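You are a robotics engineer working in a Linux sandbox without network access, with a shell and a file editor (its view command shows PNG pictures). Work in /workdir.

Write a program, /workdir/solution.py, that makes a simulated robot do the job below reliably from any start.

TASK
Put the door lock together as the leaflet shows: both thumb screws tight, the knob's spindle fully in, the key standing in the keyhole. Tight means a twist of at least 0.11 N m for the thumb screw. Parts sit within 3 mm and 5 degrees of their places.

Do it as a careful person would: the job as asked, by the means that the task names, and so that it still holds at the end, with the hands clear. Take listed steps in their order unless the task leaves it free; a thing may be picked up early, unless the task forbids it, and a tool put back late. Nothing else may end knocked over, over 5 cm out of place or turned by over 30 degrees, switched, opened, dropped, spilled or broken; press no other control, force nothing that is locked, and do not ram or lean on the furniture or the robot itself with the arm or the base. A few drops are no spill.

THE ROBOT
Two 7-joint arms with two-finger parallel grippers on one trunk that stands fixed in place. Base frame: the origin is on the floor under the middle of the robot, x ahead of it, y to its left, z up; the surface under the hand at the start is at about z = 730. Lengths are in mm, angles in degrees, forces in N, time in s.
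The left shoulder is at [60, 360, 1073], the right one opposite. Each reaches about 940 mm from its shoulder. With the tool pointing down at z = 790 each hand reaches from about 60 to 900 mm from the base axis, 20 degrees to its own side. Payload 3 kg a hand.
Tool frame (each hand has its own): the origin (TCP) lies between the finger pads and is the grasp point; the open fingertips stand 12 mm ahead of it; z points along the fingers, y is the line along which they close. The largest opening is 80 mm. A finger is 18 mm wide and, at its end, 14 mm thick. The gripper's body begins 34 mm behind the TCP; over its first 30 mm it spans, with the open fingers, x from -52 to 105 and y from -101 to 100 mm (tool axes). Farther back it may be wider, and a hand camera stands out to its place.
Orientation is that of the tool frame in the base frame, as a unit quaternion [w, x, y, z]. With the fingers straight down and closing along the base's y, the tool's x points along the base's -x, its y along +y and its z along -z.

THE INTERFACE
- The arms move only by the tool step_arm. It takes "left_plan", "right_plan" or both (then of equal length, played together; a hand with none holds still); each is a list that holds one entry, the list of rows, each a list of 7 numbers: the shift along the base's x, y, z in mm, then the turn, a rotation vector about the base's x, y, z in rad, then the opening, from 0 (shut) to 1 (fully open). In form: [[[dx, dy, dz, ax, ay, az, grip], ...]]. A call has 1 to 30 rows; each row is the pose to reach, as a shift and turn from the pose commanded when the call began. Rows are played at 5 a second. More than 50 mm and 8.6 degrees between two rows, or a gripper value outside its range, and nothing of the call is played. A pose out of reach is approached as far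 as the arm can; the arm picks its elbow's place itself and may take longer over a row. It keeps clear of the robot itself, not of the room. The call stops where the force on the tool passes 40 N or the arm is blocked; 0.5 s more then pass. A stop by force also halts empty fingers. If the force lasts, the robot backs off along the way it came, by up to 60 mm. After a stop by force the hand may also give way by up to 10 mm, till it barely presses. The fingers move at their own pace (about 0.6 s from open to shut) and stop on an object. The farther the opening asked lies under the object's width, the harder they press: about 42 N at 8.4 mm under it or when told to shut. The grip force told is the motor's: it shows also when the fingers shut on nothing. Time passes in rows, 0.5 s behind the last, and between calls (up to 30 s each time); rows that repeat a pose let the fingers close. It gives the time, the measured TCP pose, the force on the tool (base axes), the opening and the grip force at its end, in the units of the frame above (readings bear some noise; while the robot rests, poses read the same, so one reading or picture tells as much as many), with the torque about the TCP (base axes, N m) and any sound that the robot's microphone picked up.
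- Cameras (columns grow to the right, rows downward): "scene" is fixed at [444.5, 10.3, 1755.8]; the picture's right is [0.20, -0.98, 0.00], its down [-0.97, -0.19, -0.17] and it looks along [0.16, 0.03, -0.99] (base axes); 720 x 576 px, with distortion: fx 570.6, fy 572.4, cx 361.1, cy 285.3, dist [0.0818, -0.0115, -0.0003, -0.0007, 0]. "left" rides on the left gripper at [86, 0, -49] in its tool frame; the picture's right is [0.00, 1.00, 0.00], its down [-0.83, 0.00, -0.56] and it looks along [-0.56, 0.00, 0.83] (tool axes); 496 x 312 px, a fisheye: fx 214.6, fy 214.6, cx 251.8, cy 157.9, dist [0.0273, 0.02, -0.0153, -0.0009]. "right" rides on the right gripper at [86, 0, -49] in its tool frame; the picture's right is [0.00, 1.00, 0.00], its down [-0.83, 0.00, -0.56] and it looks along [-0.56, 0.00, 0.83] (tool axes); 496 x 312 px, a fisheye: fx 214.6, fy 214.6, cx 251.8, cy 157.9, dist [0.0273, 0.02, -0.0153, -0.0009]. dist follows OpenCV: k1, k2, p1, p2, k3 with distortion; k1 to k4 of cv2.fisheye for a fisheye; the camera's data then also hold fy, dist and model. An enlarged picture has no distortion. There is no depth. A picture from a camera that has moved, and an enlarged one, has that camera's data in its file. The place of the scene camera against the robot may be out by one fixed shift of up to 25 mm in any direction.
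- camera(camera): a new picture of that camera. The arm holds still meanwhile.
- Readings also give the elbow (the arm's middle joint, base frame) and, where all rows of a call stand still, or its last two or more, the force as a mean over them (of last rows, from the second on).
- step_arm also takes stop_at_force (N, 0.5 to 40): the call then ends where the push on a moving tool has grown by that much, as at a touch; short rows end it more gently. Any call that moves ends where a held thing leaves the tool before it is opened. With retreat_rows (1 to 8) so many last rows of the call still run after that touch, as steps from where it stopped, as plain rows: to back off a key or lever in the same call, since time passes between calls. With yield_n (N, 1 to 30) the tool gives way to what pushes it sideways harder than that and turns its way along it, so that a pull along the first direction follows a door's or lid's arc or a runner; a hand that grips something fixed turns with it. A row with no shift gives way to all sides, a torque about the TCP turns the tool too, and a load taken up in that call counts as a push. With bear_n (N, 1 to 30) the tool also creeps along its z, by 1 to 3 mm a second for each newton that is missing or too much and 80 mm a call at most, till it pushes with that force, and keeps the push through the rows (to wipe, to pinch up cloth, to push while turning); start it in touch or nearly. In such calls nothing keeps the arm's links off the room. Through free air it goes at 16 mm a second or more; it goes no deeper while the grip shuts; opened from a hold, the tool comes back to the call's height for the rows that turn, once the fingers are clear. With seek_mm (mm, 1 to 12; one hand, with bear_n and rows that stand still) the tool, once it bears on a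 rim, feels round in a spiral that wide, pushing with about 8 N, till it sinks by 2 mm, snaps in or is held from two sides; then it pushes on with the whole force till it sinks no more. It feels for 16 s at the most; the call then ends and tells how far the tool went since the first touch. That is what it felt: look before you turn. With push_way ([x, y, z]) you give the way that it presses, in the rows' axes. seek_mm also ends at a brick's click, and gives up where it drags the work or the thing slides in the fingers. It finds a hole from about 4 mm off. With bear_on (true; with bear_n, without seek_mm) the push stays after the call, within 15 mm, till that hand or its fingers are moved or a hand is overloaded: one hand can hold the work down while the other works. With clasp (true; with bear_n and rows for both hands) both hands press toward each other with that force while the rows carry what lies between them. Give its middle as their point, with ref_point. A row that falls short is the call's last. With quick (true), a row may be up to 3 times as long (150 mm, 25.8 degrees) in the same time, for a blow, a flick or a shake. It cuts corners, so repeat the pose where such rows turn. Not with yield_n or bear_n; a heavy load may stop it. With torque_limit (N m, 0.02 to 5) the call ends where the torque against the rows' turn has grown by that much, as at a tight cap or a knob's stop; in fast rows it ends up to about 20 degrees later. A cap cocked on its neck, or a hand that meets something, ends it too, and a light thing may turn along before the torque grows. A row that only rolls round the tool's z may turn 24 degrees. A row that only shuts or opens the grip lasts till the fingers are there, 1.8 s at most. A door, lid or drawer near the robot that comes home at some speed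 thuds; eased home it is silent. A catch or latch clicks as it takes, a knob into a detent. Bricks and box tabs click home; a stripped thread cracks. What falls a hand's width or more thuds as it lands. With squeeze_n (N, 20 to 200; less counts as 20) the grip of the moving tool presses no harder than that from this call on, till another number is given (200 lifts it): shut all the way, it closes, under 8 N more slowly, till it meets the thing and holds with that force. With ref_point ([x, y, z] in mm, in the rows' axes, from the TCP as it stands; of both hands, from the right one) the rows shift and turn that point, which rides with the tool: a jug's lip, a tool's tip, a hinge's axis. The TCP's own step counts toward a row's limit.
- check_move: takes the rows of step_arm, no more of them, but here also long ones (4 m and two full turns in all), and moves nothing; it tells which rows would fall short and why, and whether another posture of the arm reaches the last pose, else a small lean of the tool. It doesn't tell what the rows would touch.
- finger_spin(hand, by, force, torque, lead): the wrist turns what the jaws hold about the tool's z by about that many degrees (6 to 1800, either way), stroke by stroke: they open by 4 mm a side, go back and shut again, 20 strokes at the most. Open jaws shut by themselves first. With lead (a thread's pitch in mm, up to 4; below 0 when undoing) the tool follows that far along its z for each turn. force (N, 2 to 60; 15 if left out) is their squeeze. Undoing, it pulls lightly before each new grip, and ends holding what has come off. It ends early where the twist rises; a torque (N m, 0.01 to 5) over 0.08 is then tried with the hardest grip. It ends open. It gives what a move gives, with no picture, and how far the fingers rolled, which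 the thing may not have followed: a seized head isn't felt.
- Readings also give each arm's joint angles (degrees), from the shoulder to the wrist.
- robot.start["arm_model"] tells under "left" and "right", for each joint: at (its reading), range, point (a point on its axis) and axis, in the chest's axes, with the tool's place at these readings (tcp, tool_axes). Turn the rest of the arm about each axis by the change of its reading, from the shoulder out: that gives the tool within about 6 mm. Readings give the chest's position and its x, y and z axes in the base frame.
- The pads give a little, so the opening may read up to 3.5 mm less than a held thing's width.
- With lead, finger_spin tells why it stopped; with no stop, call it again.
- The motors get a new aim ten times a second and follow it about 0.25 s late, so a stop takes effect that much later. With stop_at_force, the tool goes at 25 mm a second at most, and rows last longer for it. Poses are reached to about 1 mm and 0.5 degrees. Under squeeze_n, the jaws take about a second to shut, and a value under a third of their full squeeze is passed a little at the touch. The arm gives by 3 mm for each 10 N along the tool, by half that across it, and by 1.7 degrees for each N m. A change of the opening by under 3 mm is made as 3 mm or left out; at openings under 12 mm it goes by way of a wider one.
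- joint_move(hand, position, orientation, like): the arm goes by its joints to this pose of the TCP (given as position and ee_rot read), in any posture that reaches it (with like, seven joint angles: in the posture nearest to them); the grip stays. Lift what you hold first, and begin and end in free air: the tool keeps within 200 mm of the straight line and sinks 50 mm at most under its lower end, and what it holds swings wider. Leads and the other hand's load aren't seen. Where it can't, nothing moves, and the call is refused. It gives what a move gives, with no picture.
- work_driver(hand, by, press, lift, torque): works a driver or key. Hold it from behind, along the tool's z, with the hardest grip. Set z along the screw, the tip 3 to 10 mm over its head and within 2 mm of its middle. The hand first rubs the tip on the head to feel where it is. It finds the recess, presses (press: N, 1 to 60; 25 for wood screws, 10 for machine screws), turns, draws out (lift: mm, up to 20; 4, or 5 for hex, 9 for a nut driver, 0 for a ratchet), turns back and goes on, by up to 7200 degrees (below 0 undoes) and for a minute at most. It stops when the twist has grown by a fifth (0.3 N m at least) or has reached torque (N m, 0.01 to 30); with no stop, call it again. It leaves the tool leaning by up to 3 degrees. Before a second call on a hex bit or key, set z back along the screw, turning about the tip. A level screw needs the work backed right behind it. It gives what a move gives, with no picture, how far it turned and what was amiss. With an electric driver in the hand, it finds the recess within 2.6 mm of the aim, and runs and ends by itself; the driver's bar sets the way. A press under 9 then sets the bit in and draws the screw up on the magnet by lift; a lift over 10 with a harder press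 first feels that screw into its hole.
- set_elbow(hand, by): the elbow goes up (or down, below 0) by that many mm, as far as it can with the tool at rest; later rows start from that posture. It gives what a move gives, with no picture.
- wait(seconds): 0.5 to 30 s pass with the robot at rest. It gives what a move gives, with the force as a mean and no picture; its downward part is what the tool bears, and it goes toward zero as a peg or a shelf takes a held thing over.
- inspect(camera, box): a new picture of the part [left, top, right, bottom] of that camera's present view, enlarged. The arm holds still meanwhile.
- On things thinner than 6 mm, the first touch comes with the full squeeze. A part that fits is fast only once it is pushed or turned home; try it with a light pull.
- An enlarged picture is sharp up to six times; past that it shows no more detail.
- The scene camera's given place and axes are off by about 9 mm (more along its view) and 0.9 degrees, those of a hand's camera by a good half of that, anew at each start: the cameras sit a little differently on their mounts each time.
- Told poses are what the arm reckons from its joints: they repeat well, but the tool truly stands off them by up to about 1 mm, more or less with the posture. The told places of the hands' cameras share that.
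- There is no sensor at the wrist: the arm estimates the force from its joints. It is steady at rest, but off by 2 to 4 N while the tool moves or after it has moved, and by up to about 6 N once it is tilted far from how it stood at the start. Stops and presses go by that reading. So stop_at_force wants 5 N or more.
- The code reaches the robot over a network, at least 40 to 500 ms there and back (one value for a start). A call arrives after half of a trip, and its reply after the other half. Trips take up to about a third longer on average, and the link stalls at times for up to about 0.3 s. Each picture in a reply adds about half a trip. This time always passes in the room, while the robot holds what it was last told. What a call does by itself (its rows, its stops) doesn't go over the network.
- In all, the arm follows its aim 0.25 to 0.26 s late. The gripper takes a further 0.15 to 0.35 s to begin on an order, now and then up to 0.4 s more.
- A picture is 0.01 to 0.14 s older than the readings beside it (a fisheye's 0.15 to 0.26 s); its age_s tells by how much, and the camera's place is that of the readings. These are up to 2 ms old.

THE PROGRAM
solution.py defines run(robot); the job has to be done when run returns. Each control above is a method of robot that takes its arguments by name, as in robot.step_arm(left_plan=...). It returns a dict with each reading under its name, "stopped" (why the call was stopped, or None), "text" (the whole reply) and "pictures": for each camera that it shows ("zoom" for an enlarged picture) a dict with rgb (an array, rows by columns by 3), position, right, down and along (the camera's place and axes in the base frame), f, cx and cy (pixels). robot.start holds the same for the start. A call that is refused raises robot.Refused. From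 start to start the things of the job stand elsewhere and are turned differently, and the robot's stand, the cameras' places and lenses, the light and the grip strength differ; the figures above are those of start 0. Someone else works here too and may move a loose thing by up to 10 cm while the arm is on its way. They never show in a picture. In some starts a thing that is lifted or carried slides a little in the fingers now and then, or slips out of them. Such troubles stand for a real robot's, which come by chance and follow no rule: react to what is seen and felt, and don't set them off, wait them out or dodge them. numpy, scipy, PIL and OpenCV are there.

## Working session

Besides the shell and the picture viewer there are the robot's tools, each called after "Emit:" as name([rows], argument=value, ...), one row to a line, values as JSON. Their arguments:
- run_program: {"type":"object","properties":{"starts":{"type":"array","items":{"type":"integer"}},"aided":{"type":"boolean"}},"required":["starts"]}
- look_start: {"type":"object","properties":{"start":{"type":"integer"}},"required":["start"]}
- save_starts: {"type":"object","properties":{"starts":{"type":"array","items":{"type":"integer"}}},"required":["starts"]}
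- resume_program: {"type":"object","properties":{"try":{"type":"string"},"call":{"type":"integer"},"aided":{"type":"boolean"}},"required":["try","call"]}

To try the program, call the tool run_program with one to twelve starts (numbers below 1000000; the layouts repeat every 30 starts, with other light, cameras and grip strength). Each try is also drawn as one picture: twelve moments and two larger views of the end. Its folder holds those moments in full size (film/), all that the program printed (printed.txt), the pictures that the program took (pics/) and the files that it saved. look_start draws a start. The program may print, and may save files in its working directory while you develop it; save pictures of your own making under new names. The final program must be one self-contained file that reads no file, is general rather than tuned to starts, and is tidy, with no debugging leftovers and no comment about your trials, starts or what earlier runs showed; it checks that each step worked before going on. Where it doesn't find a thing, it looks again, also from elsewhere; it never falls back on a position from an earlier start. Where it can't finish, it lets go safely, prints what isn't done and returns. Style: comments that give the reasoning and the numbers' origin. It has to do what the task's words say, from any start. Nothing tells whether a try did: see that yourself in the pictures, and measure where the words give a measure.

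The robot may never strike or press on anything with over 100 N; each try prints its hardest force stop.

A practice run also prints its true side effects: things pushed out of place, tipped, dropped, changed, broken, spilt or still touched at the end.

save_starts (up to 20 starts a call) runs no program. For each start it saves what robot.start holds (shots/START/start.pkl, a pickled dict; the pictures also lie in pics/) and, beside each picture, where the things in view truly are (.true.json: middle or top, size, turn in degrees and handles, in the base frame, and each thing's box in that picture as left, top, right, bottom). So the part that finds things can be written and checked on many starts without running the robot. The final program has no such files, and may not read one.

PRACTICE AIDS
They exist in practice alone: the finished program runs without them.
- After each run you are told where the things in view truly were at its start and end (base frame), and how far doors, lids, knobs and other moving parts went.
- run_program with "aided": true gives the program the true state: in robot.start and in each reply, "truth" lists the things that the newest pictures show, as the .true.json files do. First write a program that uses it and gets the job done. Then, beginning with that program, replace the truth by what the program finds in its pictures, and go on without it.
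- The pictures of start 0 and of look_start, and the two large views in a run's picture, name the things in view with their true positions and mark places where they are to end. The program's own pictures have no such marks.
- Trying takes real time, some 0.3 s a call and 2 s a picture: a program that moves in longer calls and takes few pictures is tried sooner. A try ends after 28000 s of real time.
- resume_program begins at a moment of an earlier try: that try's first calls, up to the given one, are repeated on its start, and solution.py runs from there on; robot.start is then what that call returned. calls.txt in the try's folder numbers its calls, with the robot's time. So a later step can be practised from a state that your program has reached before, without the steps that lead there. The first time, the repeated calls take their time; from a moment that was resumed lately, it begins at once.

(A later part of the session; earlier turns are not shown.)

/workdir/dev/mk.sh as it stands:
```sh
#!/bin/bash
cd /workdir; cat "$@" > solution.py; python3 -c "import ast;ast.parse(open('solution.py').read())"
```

```bash
cd /workdir; ls; ls dev; wc -l dev/p[1-9]_*.py; cat dev/all.sh
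```

```text
dev
out
pics
runs
shots
solution.py
start0
all.sh
base.py
cal
ckpt.py
devcal.py
dv.py
e1.py
e10.py
e11.py
e2.py
e3.py
e4.py
e5.py
e5b.py
e6.py
e7.py
e8.py
e9.py
fing0.pkl
fitf.py
fitm.py
he0.pkl
hooks.py
lib.py
mk.sh
montage.py
old_p7.py
old_view.py
orbit0.pkl
p1_geom.py
p2_view.py
p3_models.py
p4_arm.py
p5_plan.py
p6_find.py
p7_hands.py
p8_job.py
st.pkl
survey0.pkl
t1.py
t2.py
t3.py
t4.py
t5.py
t6.py
truth0.pkl
  221 dev/p1_geom.py
  311 dev/p2_view.py
   84 dev/p3_models.py
  206 dev/p4_arm.py
  289 dev/p5_plan.py
  352 dev/p6_find.py
  142 dev/p7_hands.py
  252 dev/p8_job.py
 1857 total
#!/bin/bash
cd /workdir; dev/mk.sh $(ls dev/p[1-9]_*.py) "$@"
```

```bash
cd /workdir; cat dev/p1_geom.py dev/p2_view.py
```

```text
import copy
import itertools
import math

import cv2
import numpy as np
from scipy.ndimage import distance_transform_edt
from scipy.optimize import least_squares
from scipy.spatial import ConvexHull
from scipy.spatial.distance import cdist
from scipy.spatial.transform import Rotation

# ----------------------------------------------------------------------------
# Rigid poses: 4 x 4 matrices, lengths in mm, angles in degrees.
# ----------------------------------------------------------------------------


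def pose(x=0.0, y=0.0, z=0.0, yaw=0.0, pitch=0.0, roll=0.0):
    T = np.eye(4)
    T[:3, :3] = Rotation.from_euler("ZYX", [yaw, pitch, roll], degrees=True).as_matrix()
    T[:3, 3] = x, y, z
    return T


def nudge(v):
    """The pose of a shift v[:3] and a rotation vector v[3:]."""
    T = np.eye(4)
    T[:3, :3] = cv2.Rodrigues(np.radians(np.asarray(v[3:], float)))[0]
    T[:3, 3] = v[:3]
    return T


def twist(T):
    """The inverse of nudge."""
    return np.r_[T[:3, 3], Rotation.from_matrix(T[:3, :3]).as_rotvec(degrees=True)]


def inv(T):
    out = np.eye(4)
    out[:3, :3] = T[:3, :3].T
    out[:3, 3] = -T[:3, :3].T @ T[:3, 3]
    return out


def apply(T, points):
    return np.asarray(points, float) @ T[:3, :3].T + T[:3, 3]


def norm(v):
    return float(np.linalg.norm(v))


def wrap(angle, period=360.0):
    return (angle + period / 2) % period - period / 2


def yaw_of(T):
    return math.degrees(math.atan2(T[1, 0] - T[0, 1], T[0, 0] + T[1, 1]))


def gap(A, B, points):
    """How far the points of a thing move at most between poses A and B."""
    return float(np.linalg.norm(apply(A, points) - apply(B, points), axis=1).max())


def tilt_of(T):
    return math.degrees(math.acos(min(1.0, max(-1.0, T[2, 2]))))


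# ----------------------------------------------------------------------------
# Solids with flat faces. A solid is a list of faces, a face a list of loops.
# ----------------------------------------------------------------------------


def circle(r, x=0.0, y=0.0, n=20):
    a = np.arange(n) * 2 * np.pi / n
    return np.c_[x + r * np.cos(a), y + r * np.sin(a)]


def rect(x0, x1, y0, y1):
    return np.array([[x0, y0], [x1, y0], [x1, y1], [x0, y1]], float)


def loft(levels, holes=()):
    """The solid through (outline, z) levels from below; holes are given the same way."""
    faces, bottom, top = [], [], []
    for k, stack in enumerate([levels, *holes]):
        rings = [np.c_[np.asarray(line, float), np.full(len(line), z)] for line, z in stack]
        counterclockwise = cv2.contourArea(np.float32(rings[0][:, :2]), True) > 0
        if counterclockwise != (k == 0):
            rings = [ring[::-1] for ring in rings]
        for a, b in zip(rings, rings[1:]):
            faces += [[np.array([a[i - 1], a[i], b[i], b[i - 1]])] for i in range(len(a))]
        bottom.append(rings[0][::-1])
        top.append(rings[-1])
    return faces + [bottom, top]


def prism(outline, z0, z1, *holes):
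    return loft([(outline, z0), (outline, z1)], [[(h, z0), (h, z1)] for h in holes])


def box(x0, x1, y0, y1, z0, z1):
    return prism(rect(x0, x1, y0, y1), z0, z1)


def lathe(profile, x=0.0, y=0.0, bore=0.0, n=20):
    """The solid of revolution of (radius, z) points, with a bore of that radius."""
    hole = [[(circle(bore, x, y, n), profile[i][1]) for i in (0, -1)]] if bore else []
    return loft([(circle(r, x, y, n), z) for r, z in profile], hole)


def rod(a, b, r):
    run = np.subtract(b, a)
    T = pose(*a, yaw=math.degrees(math.atan2(run[1], run[0])), pitch=90)
    return placed(T, lathe([(r, 0), (r, norm(run))], n=12))


def placed(T, solid):
    return [[apply(T, loop) for loop in face] for face in solid]


class Shape:
    """Solids joined into one thing, sorted by their look: brass, grey (iron, steel, paper) or wood."""

    def __init__(self, brass=(), grey=(), wood=()):
        self.faces, sides, owner, normals, edges, pairs = [], [], [], [], [], []
        for look, solid in [(k, solid) for k, group in enumerate((brass, grey, wood)) for solid in group]:
            unpaired = {}
            for face in solid:
                number = len(normals)
                self.faces.append((face, look))
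                area = np.cross(face[0], np.roll(face[0], -1, 0)).sum(0)
                normals.append(area / (norm(area) + 1e-12))
                for loop in face:
                    for a, b in zip(loop, np.roll(loop, -1, 0)):
                        sides.append((a, b))
                        owner.append(number)
                        other = unpaired.pop((b.tobytes(), a.tobytes()), None)
                        if other is None:
                            unpaired[a.tobytes(), b.tobytes()] = number
                        else:
                            edges.append((a, b))
                            pairs.append((other, number))
        self.sides, self.owner = np.array(sides), np.array(owner)
        self.normals, self.edges, self.pairs = np.array(normals), np.array(edges), np.array(pairs)
        first = np.unique(self.owner, return_index=True)[1]
        self.offsets = (self.sides[first, 0] * self.normals).sum(1)
        # Facets of round faces meet at 30 degrees or less and draw no line.
        self.sharp = (self.normals[self.pairs[:, 0]] * self.normals[self.pairs[:, 1]]).sum(1) < 0.82
        self.points = np.unique(self.sides[:, 0].round(2), axis=0)
        self.middle = (self.points.min(0) + self.points.max(0)) / 2
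        self.radius = float(np.linalg.norm(self.points - self.middle, axis=1).max())

    def relief(self, T, cell, border=8):
        """This shape at T from above: the first cell's number, and each cell's height and look (-1: none)."""
        ends = apply(T, self.points)[:, :2]
        first = np.floor((ends.min(0) - border) / cell).astype(int)
        size = np.ceil((ends.max(0) + border) / cell).astype(int) - first + 1
        heights, looks = np.full(size[::-1], -1e3, np.float32), np.full(size[::-1], -1, np.int8)
        for (face, look), normal in zip(self.faces, self.normals @ T[:3, :3].T):
            if normal[2] > 0.02:
                loops = [apply(T, loop) for loop in face]
                cells = [loop[:, :2] / cell - first for loop in loops]
                low, high = np.floor(cells[0].min(0)).astype(int), np.ceil(cells[0].max(0)).astype(int) + 1
                mask = np.zeros((high - low)[::-1], np.uint8)
                cv2.fillPoly(mask, [np.int32(np.rint((c - low) * 16)) for c in cells], 1, shift=4)
                x, y = ((np.arange(low[k], high[k]) + first[k]) * cell for k in (0, 1))
                z = (normal @ loops[0][0] - normal[0] * x - normal[1] * y[:, None]) / normal[2]
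                z = np.clip(z, loops[0][:, 2].min(), loops[0][:, 2].max())
                window = np.s_[low[1]:high[1], low[0]:high[0]]
                above = (mask > 0) & (z > heights[window])
                heights[window][above], looks[window][above] = z[above], look
        return first, heights, looks

    def facing(self, eye):
        return self.normals @ eye > self.offsets

    def hides(self, eye, points):
        """Which of the points lie behind this shape, seen from eye (all in its own frame)."""
        hidden = np.zeros(len(points), bool)
        keep = self.facing(eye)[self.owner]
        if not len(points) or not keep.any():
            return hidden
        faces, first = np.unique(self.owner[keep], return_index=True)
        rays = points - eye
        # Crossing counts in a picture plane that is square to the line of sight.
        along = (self.middle - eye) / norm(self.middle - eye)
        right = np.cross(along, [0.36, 0.48, 0.8])
        axes = np.array([right, np.cross(along, right), along]).T
        ends, seen = (self.sides[keep] - eye) @ axes, rays @ axes
        ends = np.float32(ends[..., :2] / np.maximum(ends[..., 2:], 1.0))
        near = np.flatnonzero(seen[:, 2] > 1.0)
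        uv = np.float32(seen[near, :2] / seen[near, 2:])
        inside = ((uv > ends.min((0, 1))) & (uv < ends.max((0, 1)))).all(1)
        near, uv = near[inside], uv[inside]
        if not len(near):
            return hidden
        (u0, v0), (u1, v1), u, v = ends[:, 0].T, ends[:, 1].T, uv[:, :1], uv[:, 1:]
        crosses = ((v0 > v) != (v1 > v)) & (((u1 - u0) * (v - v0) > (u - u0) * (v1 - v0)) == (v1 > v0))
        covered = np.logical_xor.reduceat(crosses, first, axis=1)
        behind = points[near] @ self.normals[faces].T < self.offsets[faces] - 0.15
        hidden[near] = (covered & behind).any(1)
        return hidden

    def outline(self, eye, step):
        """Edge numbers and places along them, every step mm on the lines that eye would see."""
        front = self.facing(eye)[self.pairs]
        drawn = np.flatnonzero((front[:, 0] != front[:, 1]) | (self.sharp & front.any(1)))
        run = self.edges[drawn, 1] - self.edges[drawn, 0]
        sight = self.edges[drawn].mean(1) - eye
        length = np.linalg.norm(np.cross(run, sight), axis=1) / np.linalg.norm(sight, axis=1)
        total = np.cumsum(length)
        marks = np.arange(step / 2, total[-1], step)
        k = np.searchsorted(total, marks)
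        return drawn[k], np.clip(1 - (total[k] - marks) / length[k], 0.02, 0.98)

    def at(self, edge, t):
        """Points and directions for what outline gave."""
        run = self.edges[edge, 1] - self.edges[edge, 0]
        return self.edges[edge, 0] + run * t[:, None], run / np.linalg.norm(run, axis=1, keepdims=True)
# ----------------------------------------------------------------------------
# Seeing. The parts are shiny and mirror the table, so their colour says
# little; they are found and measured by laying their edges on the pictures'.
# ----------------------------------------------------------------------------

# The hand camera in the tool frame, from the robot's data sheet.
MOUNT = np.eye(4)
MOUNT[:3, :3] = Rotation.from_matrix([[0, -0.8268, -0.5625], [1, 0, 0], [0, -0.5625, 0.8268]]).as_matrix()
MOUNT[:3, 3] = 86, 0, -48.7
BINS = 8  # edge directions that are told apart when searching


def edge_maps(tone, level):
    """Per edge direction, how much each pixel looks like such an edge (0 to 1); level is a half-sure slope."""
    gx, gy = (cv2.Sobel(tone, cv2.CV_32F, *order, scale=1 / 8) for order in ((1, 0), (0, 1)))
    add = np.ones((1, 3), np.float32)
    xx, yy, xy = (cv2.transform(product, add) for product in (gx * gx, gy * gy, gx * gy))
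    angles = np.arange(BINS) * 2 * np.pi / BINS
    scale = 1 / (xx + yy + level ** 2)
    c, s = (xx - yy) * scale, 2 * xy * scale
    return np.array([np.maximum(math.cos(a) * c + math.sin(a) * s, 0) for a in angles])


def tolerant(maps, radius):
    """Edge maps that forgive a miss by radius pixels, but still like a hit best."""
    disc = cv2.getStructuringElement(cv2.MORPH_ELLIPSE, (2 * radius + 1,) * 2)
    return np.array([cv2.blur(cv2.dilate(m, disc), (radius | 1,) * 2) for m in maps])


def hues(tone):
    """Red over blue and red over green, which do not change with the brightness."""
    logs = np.log(np.maximum(np.exp(tone) - 17, 1))
    return logs[..., :1] - logs[..., :0:-1]


def direction_bin(normal):
    return np.rint(np.arctan2(normal[..., 1], normal[..., 0]) * BINS / np.pi).astype(int) % BINS


class View:
    """An enlarged (pinhole) picture of a hand camera."""

    def __init__(self, picture, arm):
        self.rgb, self.f, self.arm = picture["rgb"], picture["f"], arm
        self.centre = np.array([picture["cx"], picture["cy"]], float)
        self.told = np.eye(4)
        axes = np.array([picture["right"], picture["down"], picture["along"]], float).T
        self.told[:3, :3] = Rotation.from_matrix(axes).as_matrix()
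        self.told[:3, 3] = picture["position"]
        self.tool = self.told @ inv(MOUNT)
        self.blockers = []  # (shape, pose) of the fingers and of what they held
        # Logarithms make an edge on black iron count like one on bright brass.
        self.tone = cv2.GaussianBlur(np.log(np.float32(self.rgb) + 25), (0, 0), 0.7)
        self.maps = {}

    @property
    def camera(self):
        return self.told @ self.arm.mounting

    def pixels(self, points):
        """Where points of the camera's frame show."""
        return self.f * points[..., :2] / np.maximum(points[..., 2:], 1.0) + self.centre

    def shows(self, uv, margin=4):
        return ((uv > margin) & (uv < np.array(self.rgb.shape[1::-1]) - 1 - margin)).all(-1)

    def lines(self, T, points, directions):
        """Camera coordinates, pixels and picture normals of edge points of a thing at T."""
        seen = inv(self.camera) @ T
        local = apply(seen, points)
        uv = self.pixels(local)
        run = self.pixels(local + 0.1 * directions @ seen[:3, :3].T) - uv
        run /= np.linalg.norm(run, axis=1, keepdims=True) + 1e-9
        return local, uv, np.c_[-run[:, 1], run[:, 0]]

    def samples(self, shape, T, others=(), spacing=4.0):
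        """Points and directions, some pixels apart, on those edges of shape at T that show here."""
        camera = self.camera
        middle = apply(inv(camera) @ T, shape.middle)
        step = spacing * max(middle[2], 40.0) / self.f
        points, directions = shape.at(*shape.outline((inv(T) @ camera)[:3, 3], step))
        world = apply(T, points)
        local = apply(inv(camera), world)
        keep = np.flatnonzero(self.shows(self.pixels(local)) & (local[:, 2] > 10))
        for other, where in [(shape, T), *others, *self.blockers]:
            if other is not shape or where is T:
                back = inv(where)
                keep = keep[~other.hides(apply(back, camera[:3, 3]), apply(back, world[keep]))]
        return points[keep], directions[keep]

    def nearest_edges(self, uv, normal, reach):
        """The picture's edge next to each sample: its offset in pixels, and how sure it is."""
        offsets = np.arange(-reach - 2, reach + 3, dtype=np.float32)
        run = np.c_[normal[:, 1], -normal[:, 0]]
        profile = 0
        for side in (-1.5, 0, 1.5):
            grid = np.float32((uv + side * run)[:, None] + offsets[None, :, None] * normal[:, None])
            profile = profile + cv2.remap(self.tone, grid, None, cv2.INTER_LINEAR,
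                                          borderMode=cv2.BORDER_REPLICATE) / 3
        slope = np.linalg.norm(profile[:, 2:] - profile[:, :-2], axis=2) / 2
        left, mid, right = slope[:, :-2], slope[:, 1:-1], slope[:, 2:]
        offsets = offsets[2:-2] + 0.5 * (left - right) / np.minimum(left - 2 * mid + right, -1e-6)
        # Grain and wood figure stay under about 0.03 per pixel; real edges saturate the weight.
        sure = np.where((mid >= left) & (mid > right), mid ** 2 / (mid ** 2 + 0.04 ** 2), 0)
        best = np.argmax(sure * np.sqrt(mid) / (1 + (offsets / (0.5 * reach)) ** 2), axis=1)
        rows = np.arange(len(uv))
        return np.clip(offsets[rows, best], -reach, reach), sure[rows, best]

    def response(self, radius):
        """Tolerant edge maps at half size; radius is in pixels of the full picture."""
        radius = int(np.clip(round(radius / 2), 1, 8))
        if not self.maps:
            self.maps[0] = edge_maps(self.tone, 0.06)[:, :496, :496].reshape(BINS, 248, 2, 248, 2).max((2, 4))
        if radius not in self.maps:
            self.maps[radius] = np.uint8(255 * tolerant(self.maps[0], radius))
        return self.maps[radius]


class Fit:
    """A measured pose. support is the share of the expected edges that the pictures show."""

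    def __init__(self, T, support, information, count):
        self.T, self.support, self.information, self.count = T, float(support), information, count


def refine(shape, T, views, spread, frame, start=np.zeros(6), others=(), reaches=(1.6, 1.0, 0.6, 0.45)):
    """Least squares on the edges. The pose is T moved by a twist in frame, whose standard
    deviations beforehand are spread; each round looks for edges within its reach (mm)."""
    local, v = inv(frame) @ T, np.array(start, float)
    prior = np.diag(1 / np.square(spread))
    samples = [view.samples(shape, frame @ nudge(v) @ local, others) for view in views]
    used = [(view, s) for view, s in zip(views, samples) if len(s[0]) >= 12]
    count = sum(len(s[0]) for _, s in used)
    information, support = np.zeros((6, 6)), 0.0
    for reach in reaches:
        T = frame @ nudge(v) @ local
        information, pull, support = np.zeros((6, 6)), np.zeros(6), 0.0
        for view, (points, directions) in used:
            seen, uv, normal = view.lines(T, points, directions)
            pixel = seen[:, 2] / view.f  # mm per pixel
            span = int(np.clip(round(reach / pixel.mean()), 2, 24))
            offset, sure = view.nearest_edges(uv, normal, span)
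            across = np.c_[normal, -(normal * seen[:, :2]).sum(1) / seen[:, 2]]
            across = across @ (inv(view.camera) @ frame)[:3, :3]
            J = np.c_[across, np.radians(np.cross(apply(inv(frame) @ T, points) - v[:3], across))]
            # However many samples a picture gives, the shapes are good to about 0.05 mm only.
            variance = (0.05 ** 2 + (0.1 * pixel.mean()) ** 2) * max(len(points), 100)
            weight = sure / (1 + (offset / max(0.7, 0.3 * span)) ** 2) ** 2 / variance
            information += J.T @ (J * weight[:, None])
            pull += J.T @ (weight * offset * pixel)
            support += (sure * np.exp(-(offset / np.maximum(0.4 / pixel, 1.0)) ** 2)).sum() / count
        v += np.linalg.solve(information + prior, pull - prior @ v)
    return Fit(frame @ nudge(v) @ local, support, information, count)


def likely_twists(shape, T, views, spread, frame, others, count):
    """The twists within two spreads that lay the edges best, by a random search that narrows down."""
    local = inv(frame) @ T
    tables = []
    for view in views:
        points, directions = view.samples(shape, T, others, 6.0)
        if len(points) >= 8:
            pick = np.unique(np.linspace(0, len(points) - 1, max(60, 240 // len(views))).astype(int))
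            seen, _, normal = view.lines(T, points[pick], directions[pick])
            tables.append((view, np.float32(apply(local, points[pick])), direction_bin(normal), seen[:, 2].mean()))
    if not tables:
        return [np.zeros(6)]
    rng = np.random.default_rng(1)
    twists = np.r_[np.zeros((1, 6)), rng.uniform(-2, 2, (1500, 6)) * spread]
    arm = np.r_[np.ones(3), np.full(3, np.radians(np.linalg.norm(apply(local, shape.points), axis=1).max()))]
    slack = max(0.3 * (spread * arm).max(), 0.6)
    for scatter in (0.35, 0.2, 0.1, 0):
        turns = Rotation.from_rotvec(twists[:, 3:], degrees=True).as_matrix()
        score = 0
        for view, points, bins, depth in tables:
            seen = inv(view.camera) @ frame
            moved = np.float32(seen[:3, :3] @ turns) @ points.T + np.float32(apply(seen, twists[:, :3]))[..., None]
            uv = moved[:, :2] * np.float32(view.f / 2) / np.maximum(moved[:, 2:], 1) + np.float32(view.centre / 2)[:, None]
            uv = np.clip(uv, 0, 247).astype(np.int32)
            score = score + view.response(slack * view.f / depth)[bins, uv[:, 1], uv[:, 0]].sum(1, dtype=float)
        twists = twists[np.argsort(-score * (1 - 0.004 * np.square(twists / spread).sum(1)))[:40]]
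        if scatter:
            twists = np.r_[twists, np.repeat(twists, 14, 0) + rng.normal(0, scatter, (560, 6)) * spread]
            slack = max(0.6 * slack, 0.5)
    chosen = []
    for v in twists:
        if all(np.abs((v - other) * arm).max() > 1.5 for other in chosen):
            chosen.append(v)
    return chosen[:count]


def measure(shape, T, views, spread, others=(), frame=None, tries=2):
    """The pose near T that the views support best. spread tells how far off T may be
    (mm along and degrees about the axes of frame: level, through the thing's middle, if left out)."""
    frame = pose(*apply(T, shape.middle)) if frame is None else frame
    spread = np.array(spread, float)
    starts = likely_twists(shape, T, views, spread, frame, others, tries)
    return max((refine(shape, T, views, spread, frame, v, others) for v in starts), key=lambda fit: fit.support)


def best_yaw(shape, T, views, others=(), period=360):
    """A round thing's edges fit at any yaw, so all of them are tried for the rest of it."""
    spread = np.array([0.3, 0.3, 0.3, 0.3, 0.3, 4])
    return max((refine(shape, T @ pose(yaw=yaw), views, spread, T, others=others) for yaw in range(0, period, 10)),
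               key=lambda fit: fit.support)


class Chart:
    """Views from above, laid over each other at any height, to search an area for a shape."""

    CELL = 2  # mm
    PAD = 128  # cells around the area, so that a shape may stick out of it

    def __init__(self, views, table, area):
        self.views, self.table, self.levels = views, table, {}
        self.origin = np.array([area[0], area[2]], float)
        self.size = np.array([area[1] - area[0], area[3] - area[2]], int) // self.CELL
        self.allowed = np.ones(self.size[::-1], bool)

    def rectified(self, view, height):
        """(first cell, tone at 1 mm a pixel, mask) of the level plane at that height."""
        camera = view.camera
        corners = (np.array([[0, 0], [495, 0], [0, 495], [495, 495]]) - view.centre) / view.f
        rays = np.c_[corners, np.ones(4)] @ camera[:3, :3].T
        ground = camera[:2, 3] + rays[:, :2] * (camera[2, 3] - self.table - height) / np.maximum(-rays[:, 2:], 0.1)
        first, last = (np.clip((ends - self.origin) // self.CELL, 0, self.size).astype(int)
                       for ends in (ground.min(0), ground.max(0)))
        if (last - first).min() < 4:
            return None
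        seen = inv(camera) @ pose(*(self.origin + first * self.CELL), self.table + height)
        H = np.array([[view.f, 0, view.centre[0]], [0, view.f, view.centre[1]], [0, 0, 1]]) @ seen[:3, [0, 1, 3]]
        size, flags = tuple((last - first) * self.CELL), cv2.INTER_LINEAR | cv2.WARP_INVERSE_MAP
        mask = np.pad(np.ones((488, 488), np.float32), 4)
        for shape, where in view.blockers:
            outline = view.pixels(apply(inv(camera) @ where, shape.points))
            cv2.fillConvexPoly(mask, cv2.convexHull(np.int32(np.clip(outline, -5000, 5000))), 0)
        mask = cv2.warpPerspective(cv2.erode(mask, np.ones((5, 5))), H, size, flags=flags)
        return first, cv2.warpPerspective(view.tone, H, size, flags=flags, borderMode=cv2.BORDER_REPLICATE), mask

    def level(self, height, slack=1):
        """Maps of that height, averaged over the views so that only what lies there agrees:
        edges by direction, then how much each cell looks like brass, like grey and like wood."""
        if (height, slack) not in self.levels:
            total = np.zeros((BINS + 3, *self.size[::-1]), np.float32)
            seen = np.zeros(self.size[::-1], np.float32)
            for view in self.views:
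                found = self.rectified(view, height)
                if found:
                    (i, j), tone, mask = found
                    # Against the table's wood, brass is richer in red over blue and grey things are poorer.
                    warm, red = np.moveaxis(hues(tone) - view.arm.wood, -1, 0)
                    brass, grey = np.clip(warm / 0.15 - 0.4, 0, 1), np.clip(-warm / 0.2 - 0.6, 0, 1)
                    looks = np.array([brass, grey, (1 - brass - grey) * (red < 0.12)])
                    maps = np.r_[tolerant(edge_maps(tone, 0.1), slack), looks][:, ::self.CELL, ::self.CELL]
                    mask = mask[::self.CELL, ::self.CELL]
                    total[:, j:j + mask.shape[0], i:i + mask.shape[1]] += maps * mask
                    seen[j:j + mask.shape[0], i:i + mask.shape[1]] += mask
            total /= np.maximum(seen, 0.5)
            # A place with edges of every direction speaks less for any one of them.
            total[:BINS] = np.maximum(total[:BINS] - 0.3 * np.roll(total[:BINS], BINS // 2, 0), 0)
            self.levels[height, slack] = np.pad(np.int16(127 * total), ((0, 0), *[(self.PAD, self.PAD)] * 2))
        return self.levels[height, slack]

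    @staticmethod
    def template(shape, lying):
        """Points, and for each its edge's direction or its look, of shape as seen from above:
        on its edges, on its faces, and just outside it (where its look should end)."""
        def some(rows, count):
            rows = rows[rows[:, 2] < 90]
            return rows[np.linspace(0, len(rows) - 1, count).astype(int)]

        eye = apply(inv(lying), [0.3, 0.2, 3000])
        points, directions = shape.at(*shape.outline(eye, 1.0))
        edges = np.c_[apply(lying, points), directions @ lying[:3, :3].T][~shape.hides(eye, points)]
        first, heights, looks = shape.relief(lying, 1.0)
        distance, nearest = distance_transform_edt(looks < 0, return_indices=True)
        y, x = np.indices(looks.shape)
        cells = np.stack([x + first[0], y + first[1], heights[tuple(nearest)], looks[tuple(nearest)]], -1)
        order = np.random.default_rng(1).permutation
        faces = np.vstack([order(cells[looks == k])[:200] for k in np.unique(looks[looks >= 0])])
        return some(edges, 72), some(faces, 36), some(order(cells[(distance > 3.5) & (distance < 7)]), 36)

    def candidates(self, shape, rest, count, slack=1, turns=(0, 360)):
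        """(score, pose) of the places where shape, lying as rest says, matches best."""
        lying = pose(*-apply(rest, shape.middle)[:2]) @ rest
        edges, faces, around = self.template(shape, lying)
        wooden = faces[0, 3] == 2  # wood on wood: there is no change of look around it
        points = np.r_[edges[:, :3], faces[:, :3], around[:0 if wooden else None, :3]]
        levels = [self.level(2 + 4 * int(z // 4), slack) for z in np.maximum(points[:, 2], 0)]
        looks = BINS + np.r_[faces[:, 3], around[:, 3]].astype(int)
        w, h = self.size
        best, yaws = np.zeros((h, w), np.int16), np.zeros((h, w), np.float32)
        step = math.degrees((1.5 + slack) / np.linalg.norm(points[:, :2], axis=1).max())
        for yaw in np.arange(*turns, min(step, 10)):
            cells = np.rint(apply(pose(yaw=yaw), points)[:, :2] / self.CELL).astype(int) + self.PAD
            kinds = np.r_[direction_bin(apply(pose(yaw=yaw + 90), edges[:, 3:])), looks]
            total = np.zeros((h, w), np.int16)
            for n, (maps, k, (i, j)) in enumerate(zip(levels, kinds, cells)):
                (np.add if n < len(edges) + len(faces) else np.subtract)(total, maps[k, j:j + h, i:i + w], out=total)
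            yaws[total > best] = yaw
            np.maximum(best, total, out=best)
        best *= self.allowed
        found = []
        for _ in range(count):
            j, i = np.unravel_index(best.argmax(), best.shape)
            x, y = self.origin + self.CELL * np.array([i, j])
            found.append((best[j, i] / 127 / (len(edges) + len(faces)), pose(x, y, self.table, yaws[j, i]) @ lying))
            cv2.circle(best, (int(i), int(j)), 4 + int(shape.radius / 12), 0, -1)
        return found
```

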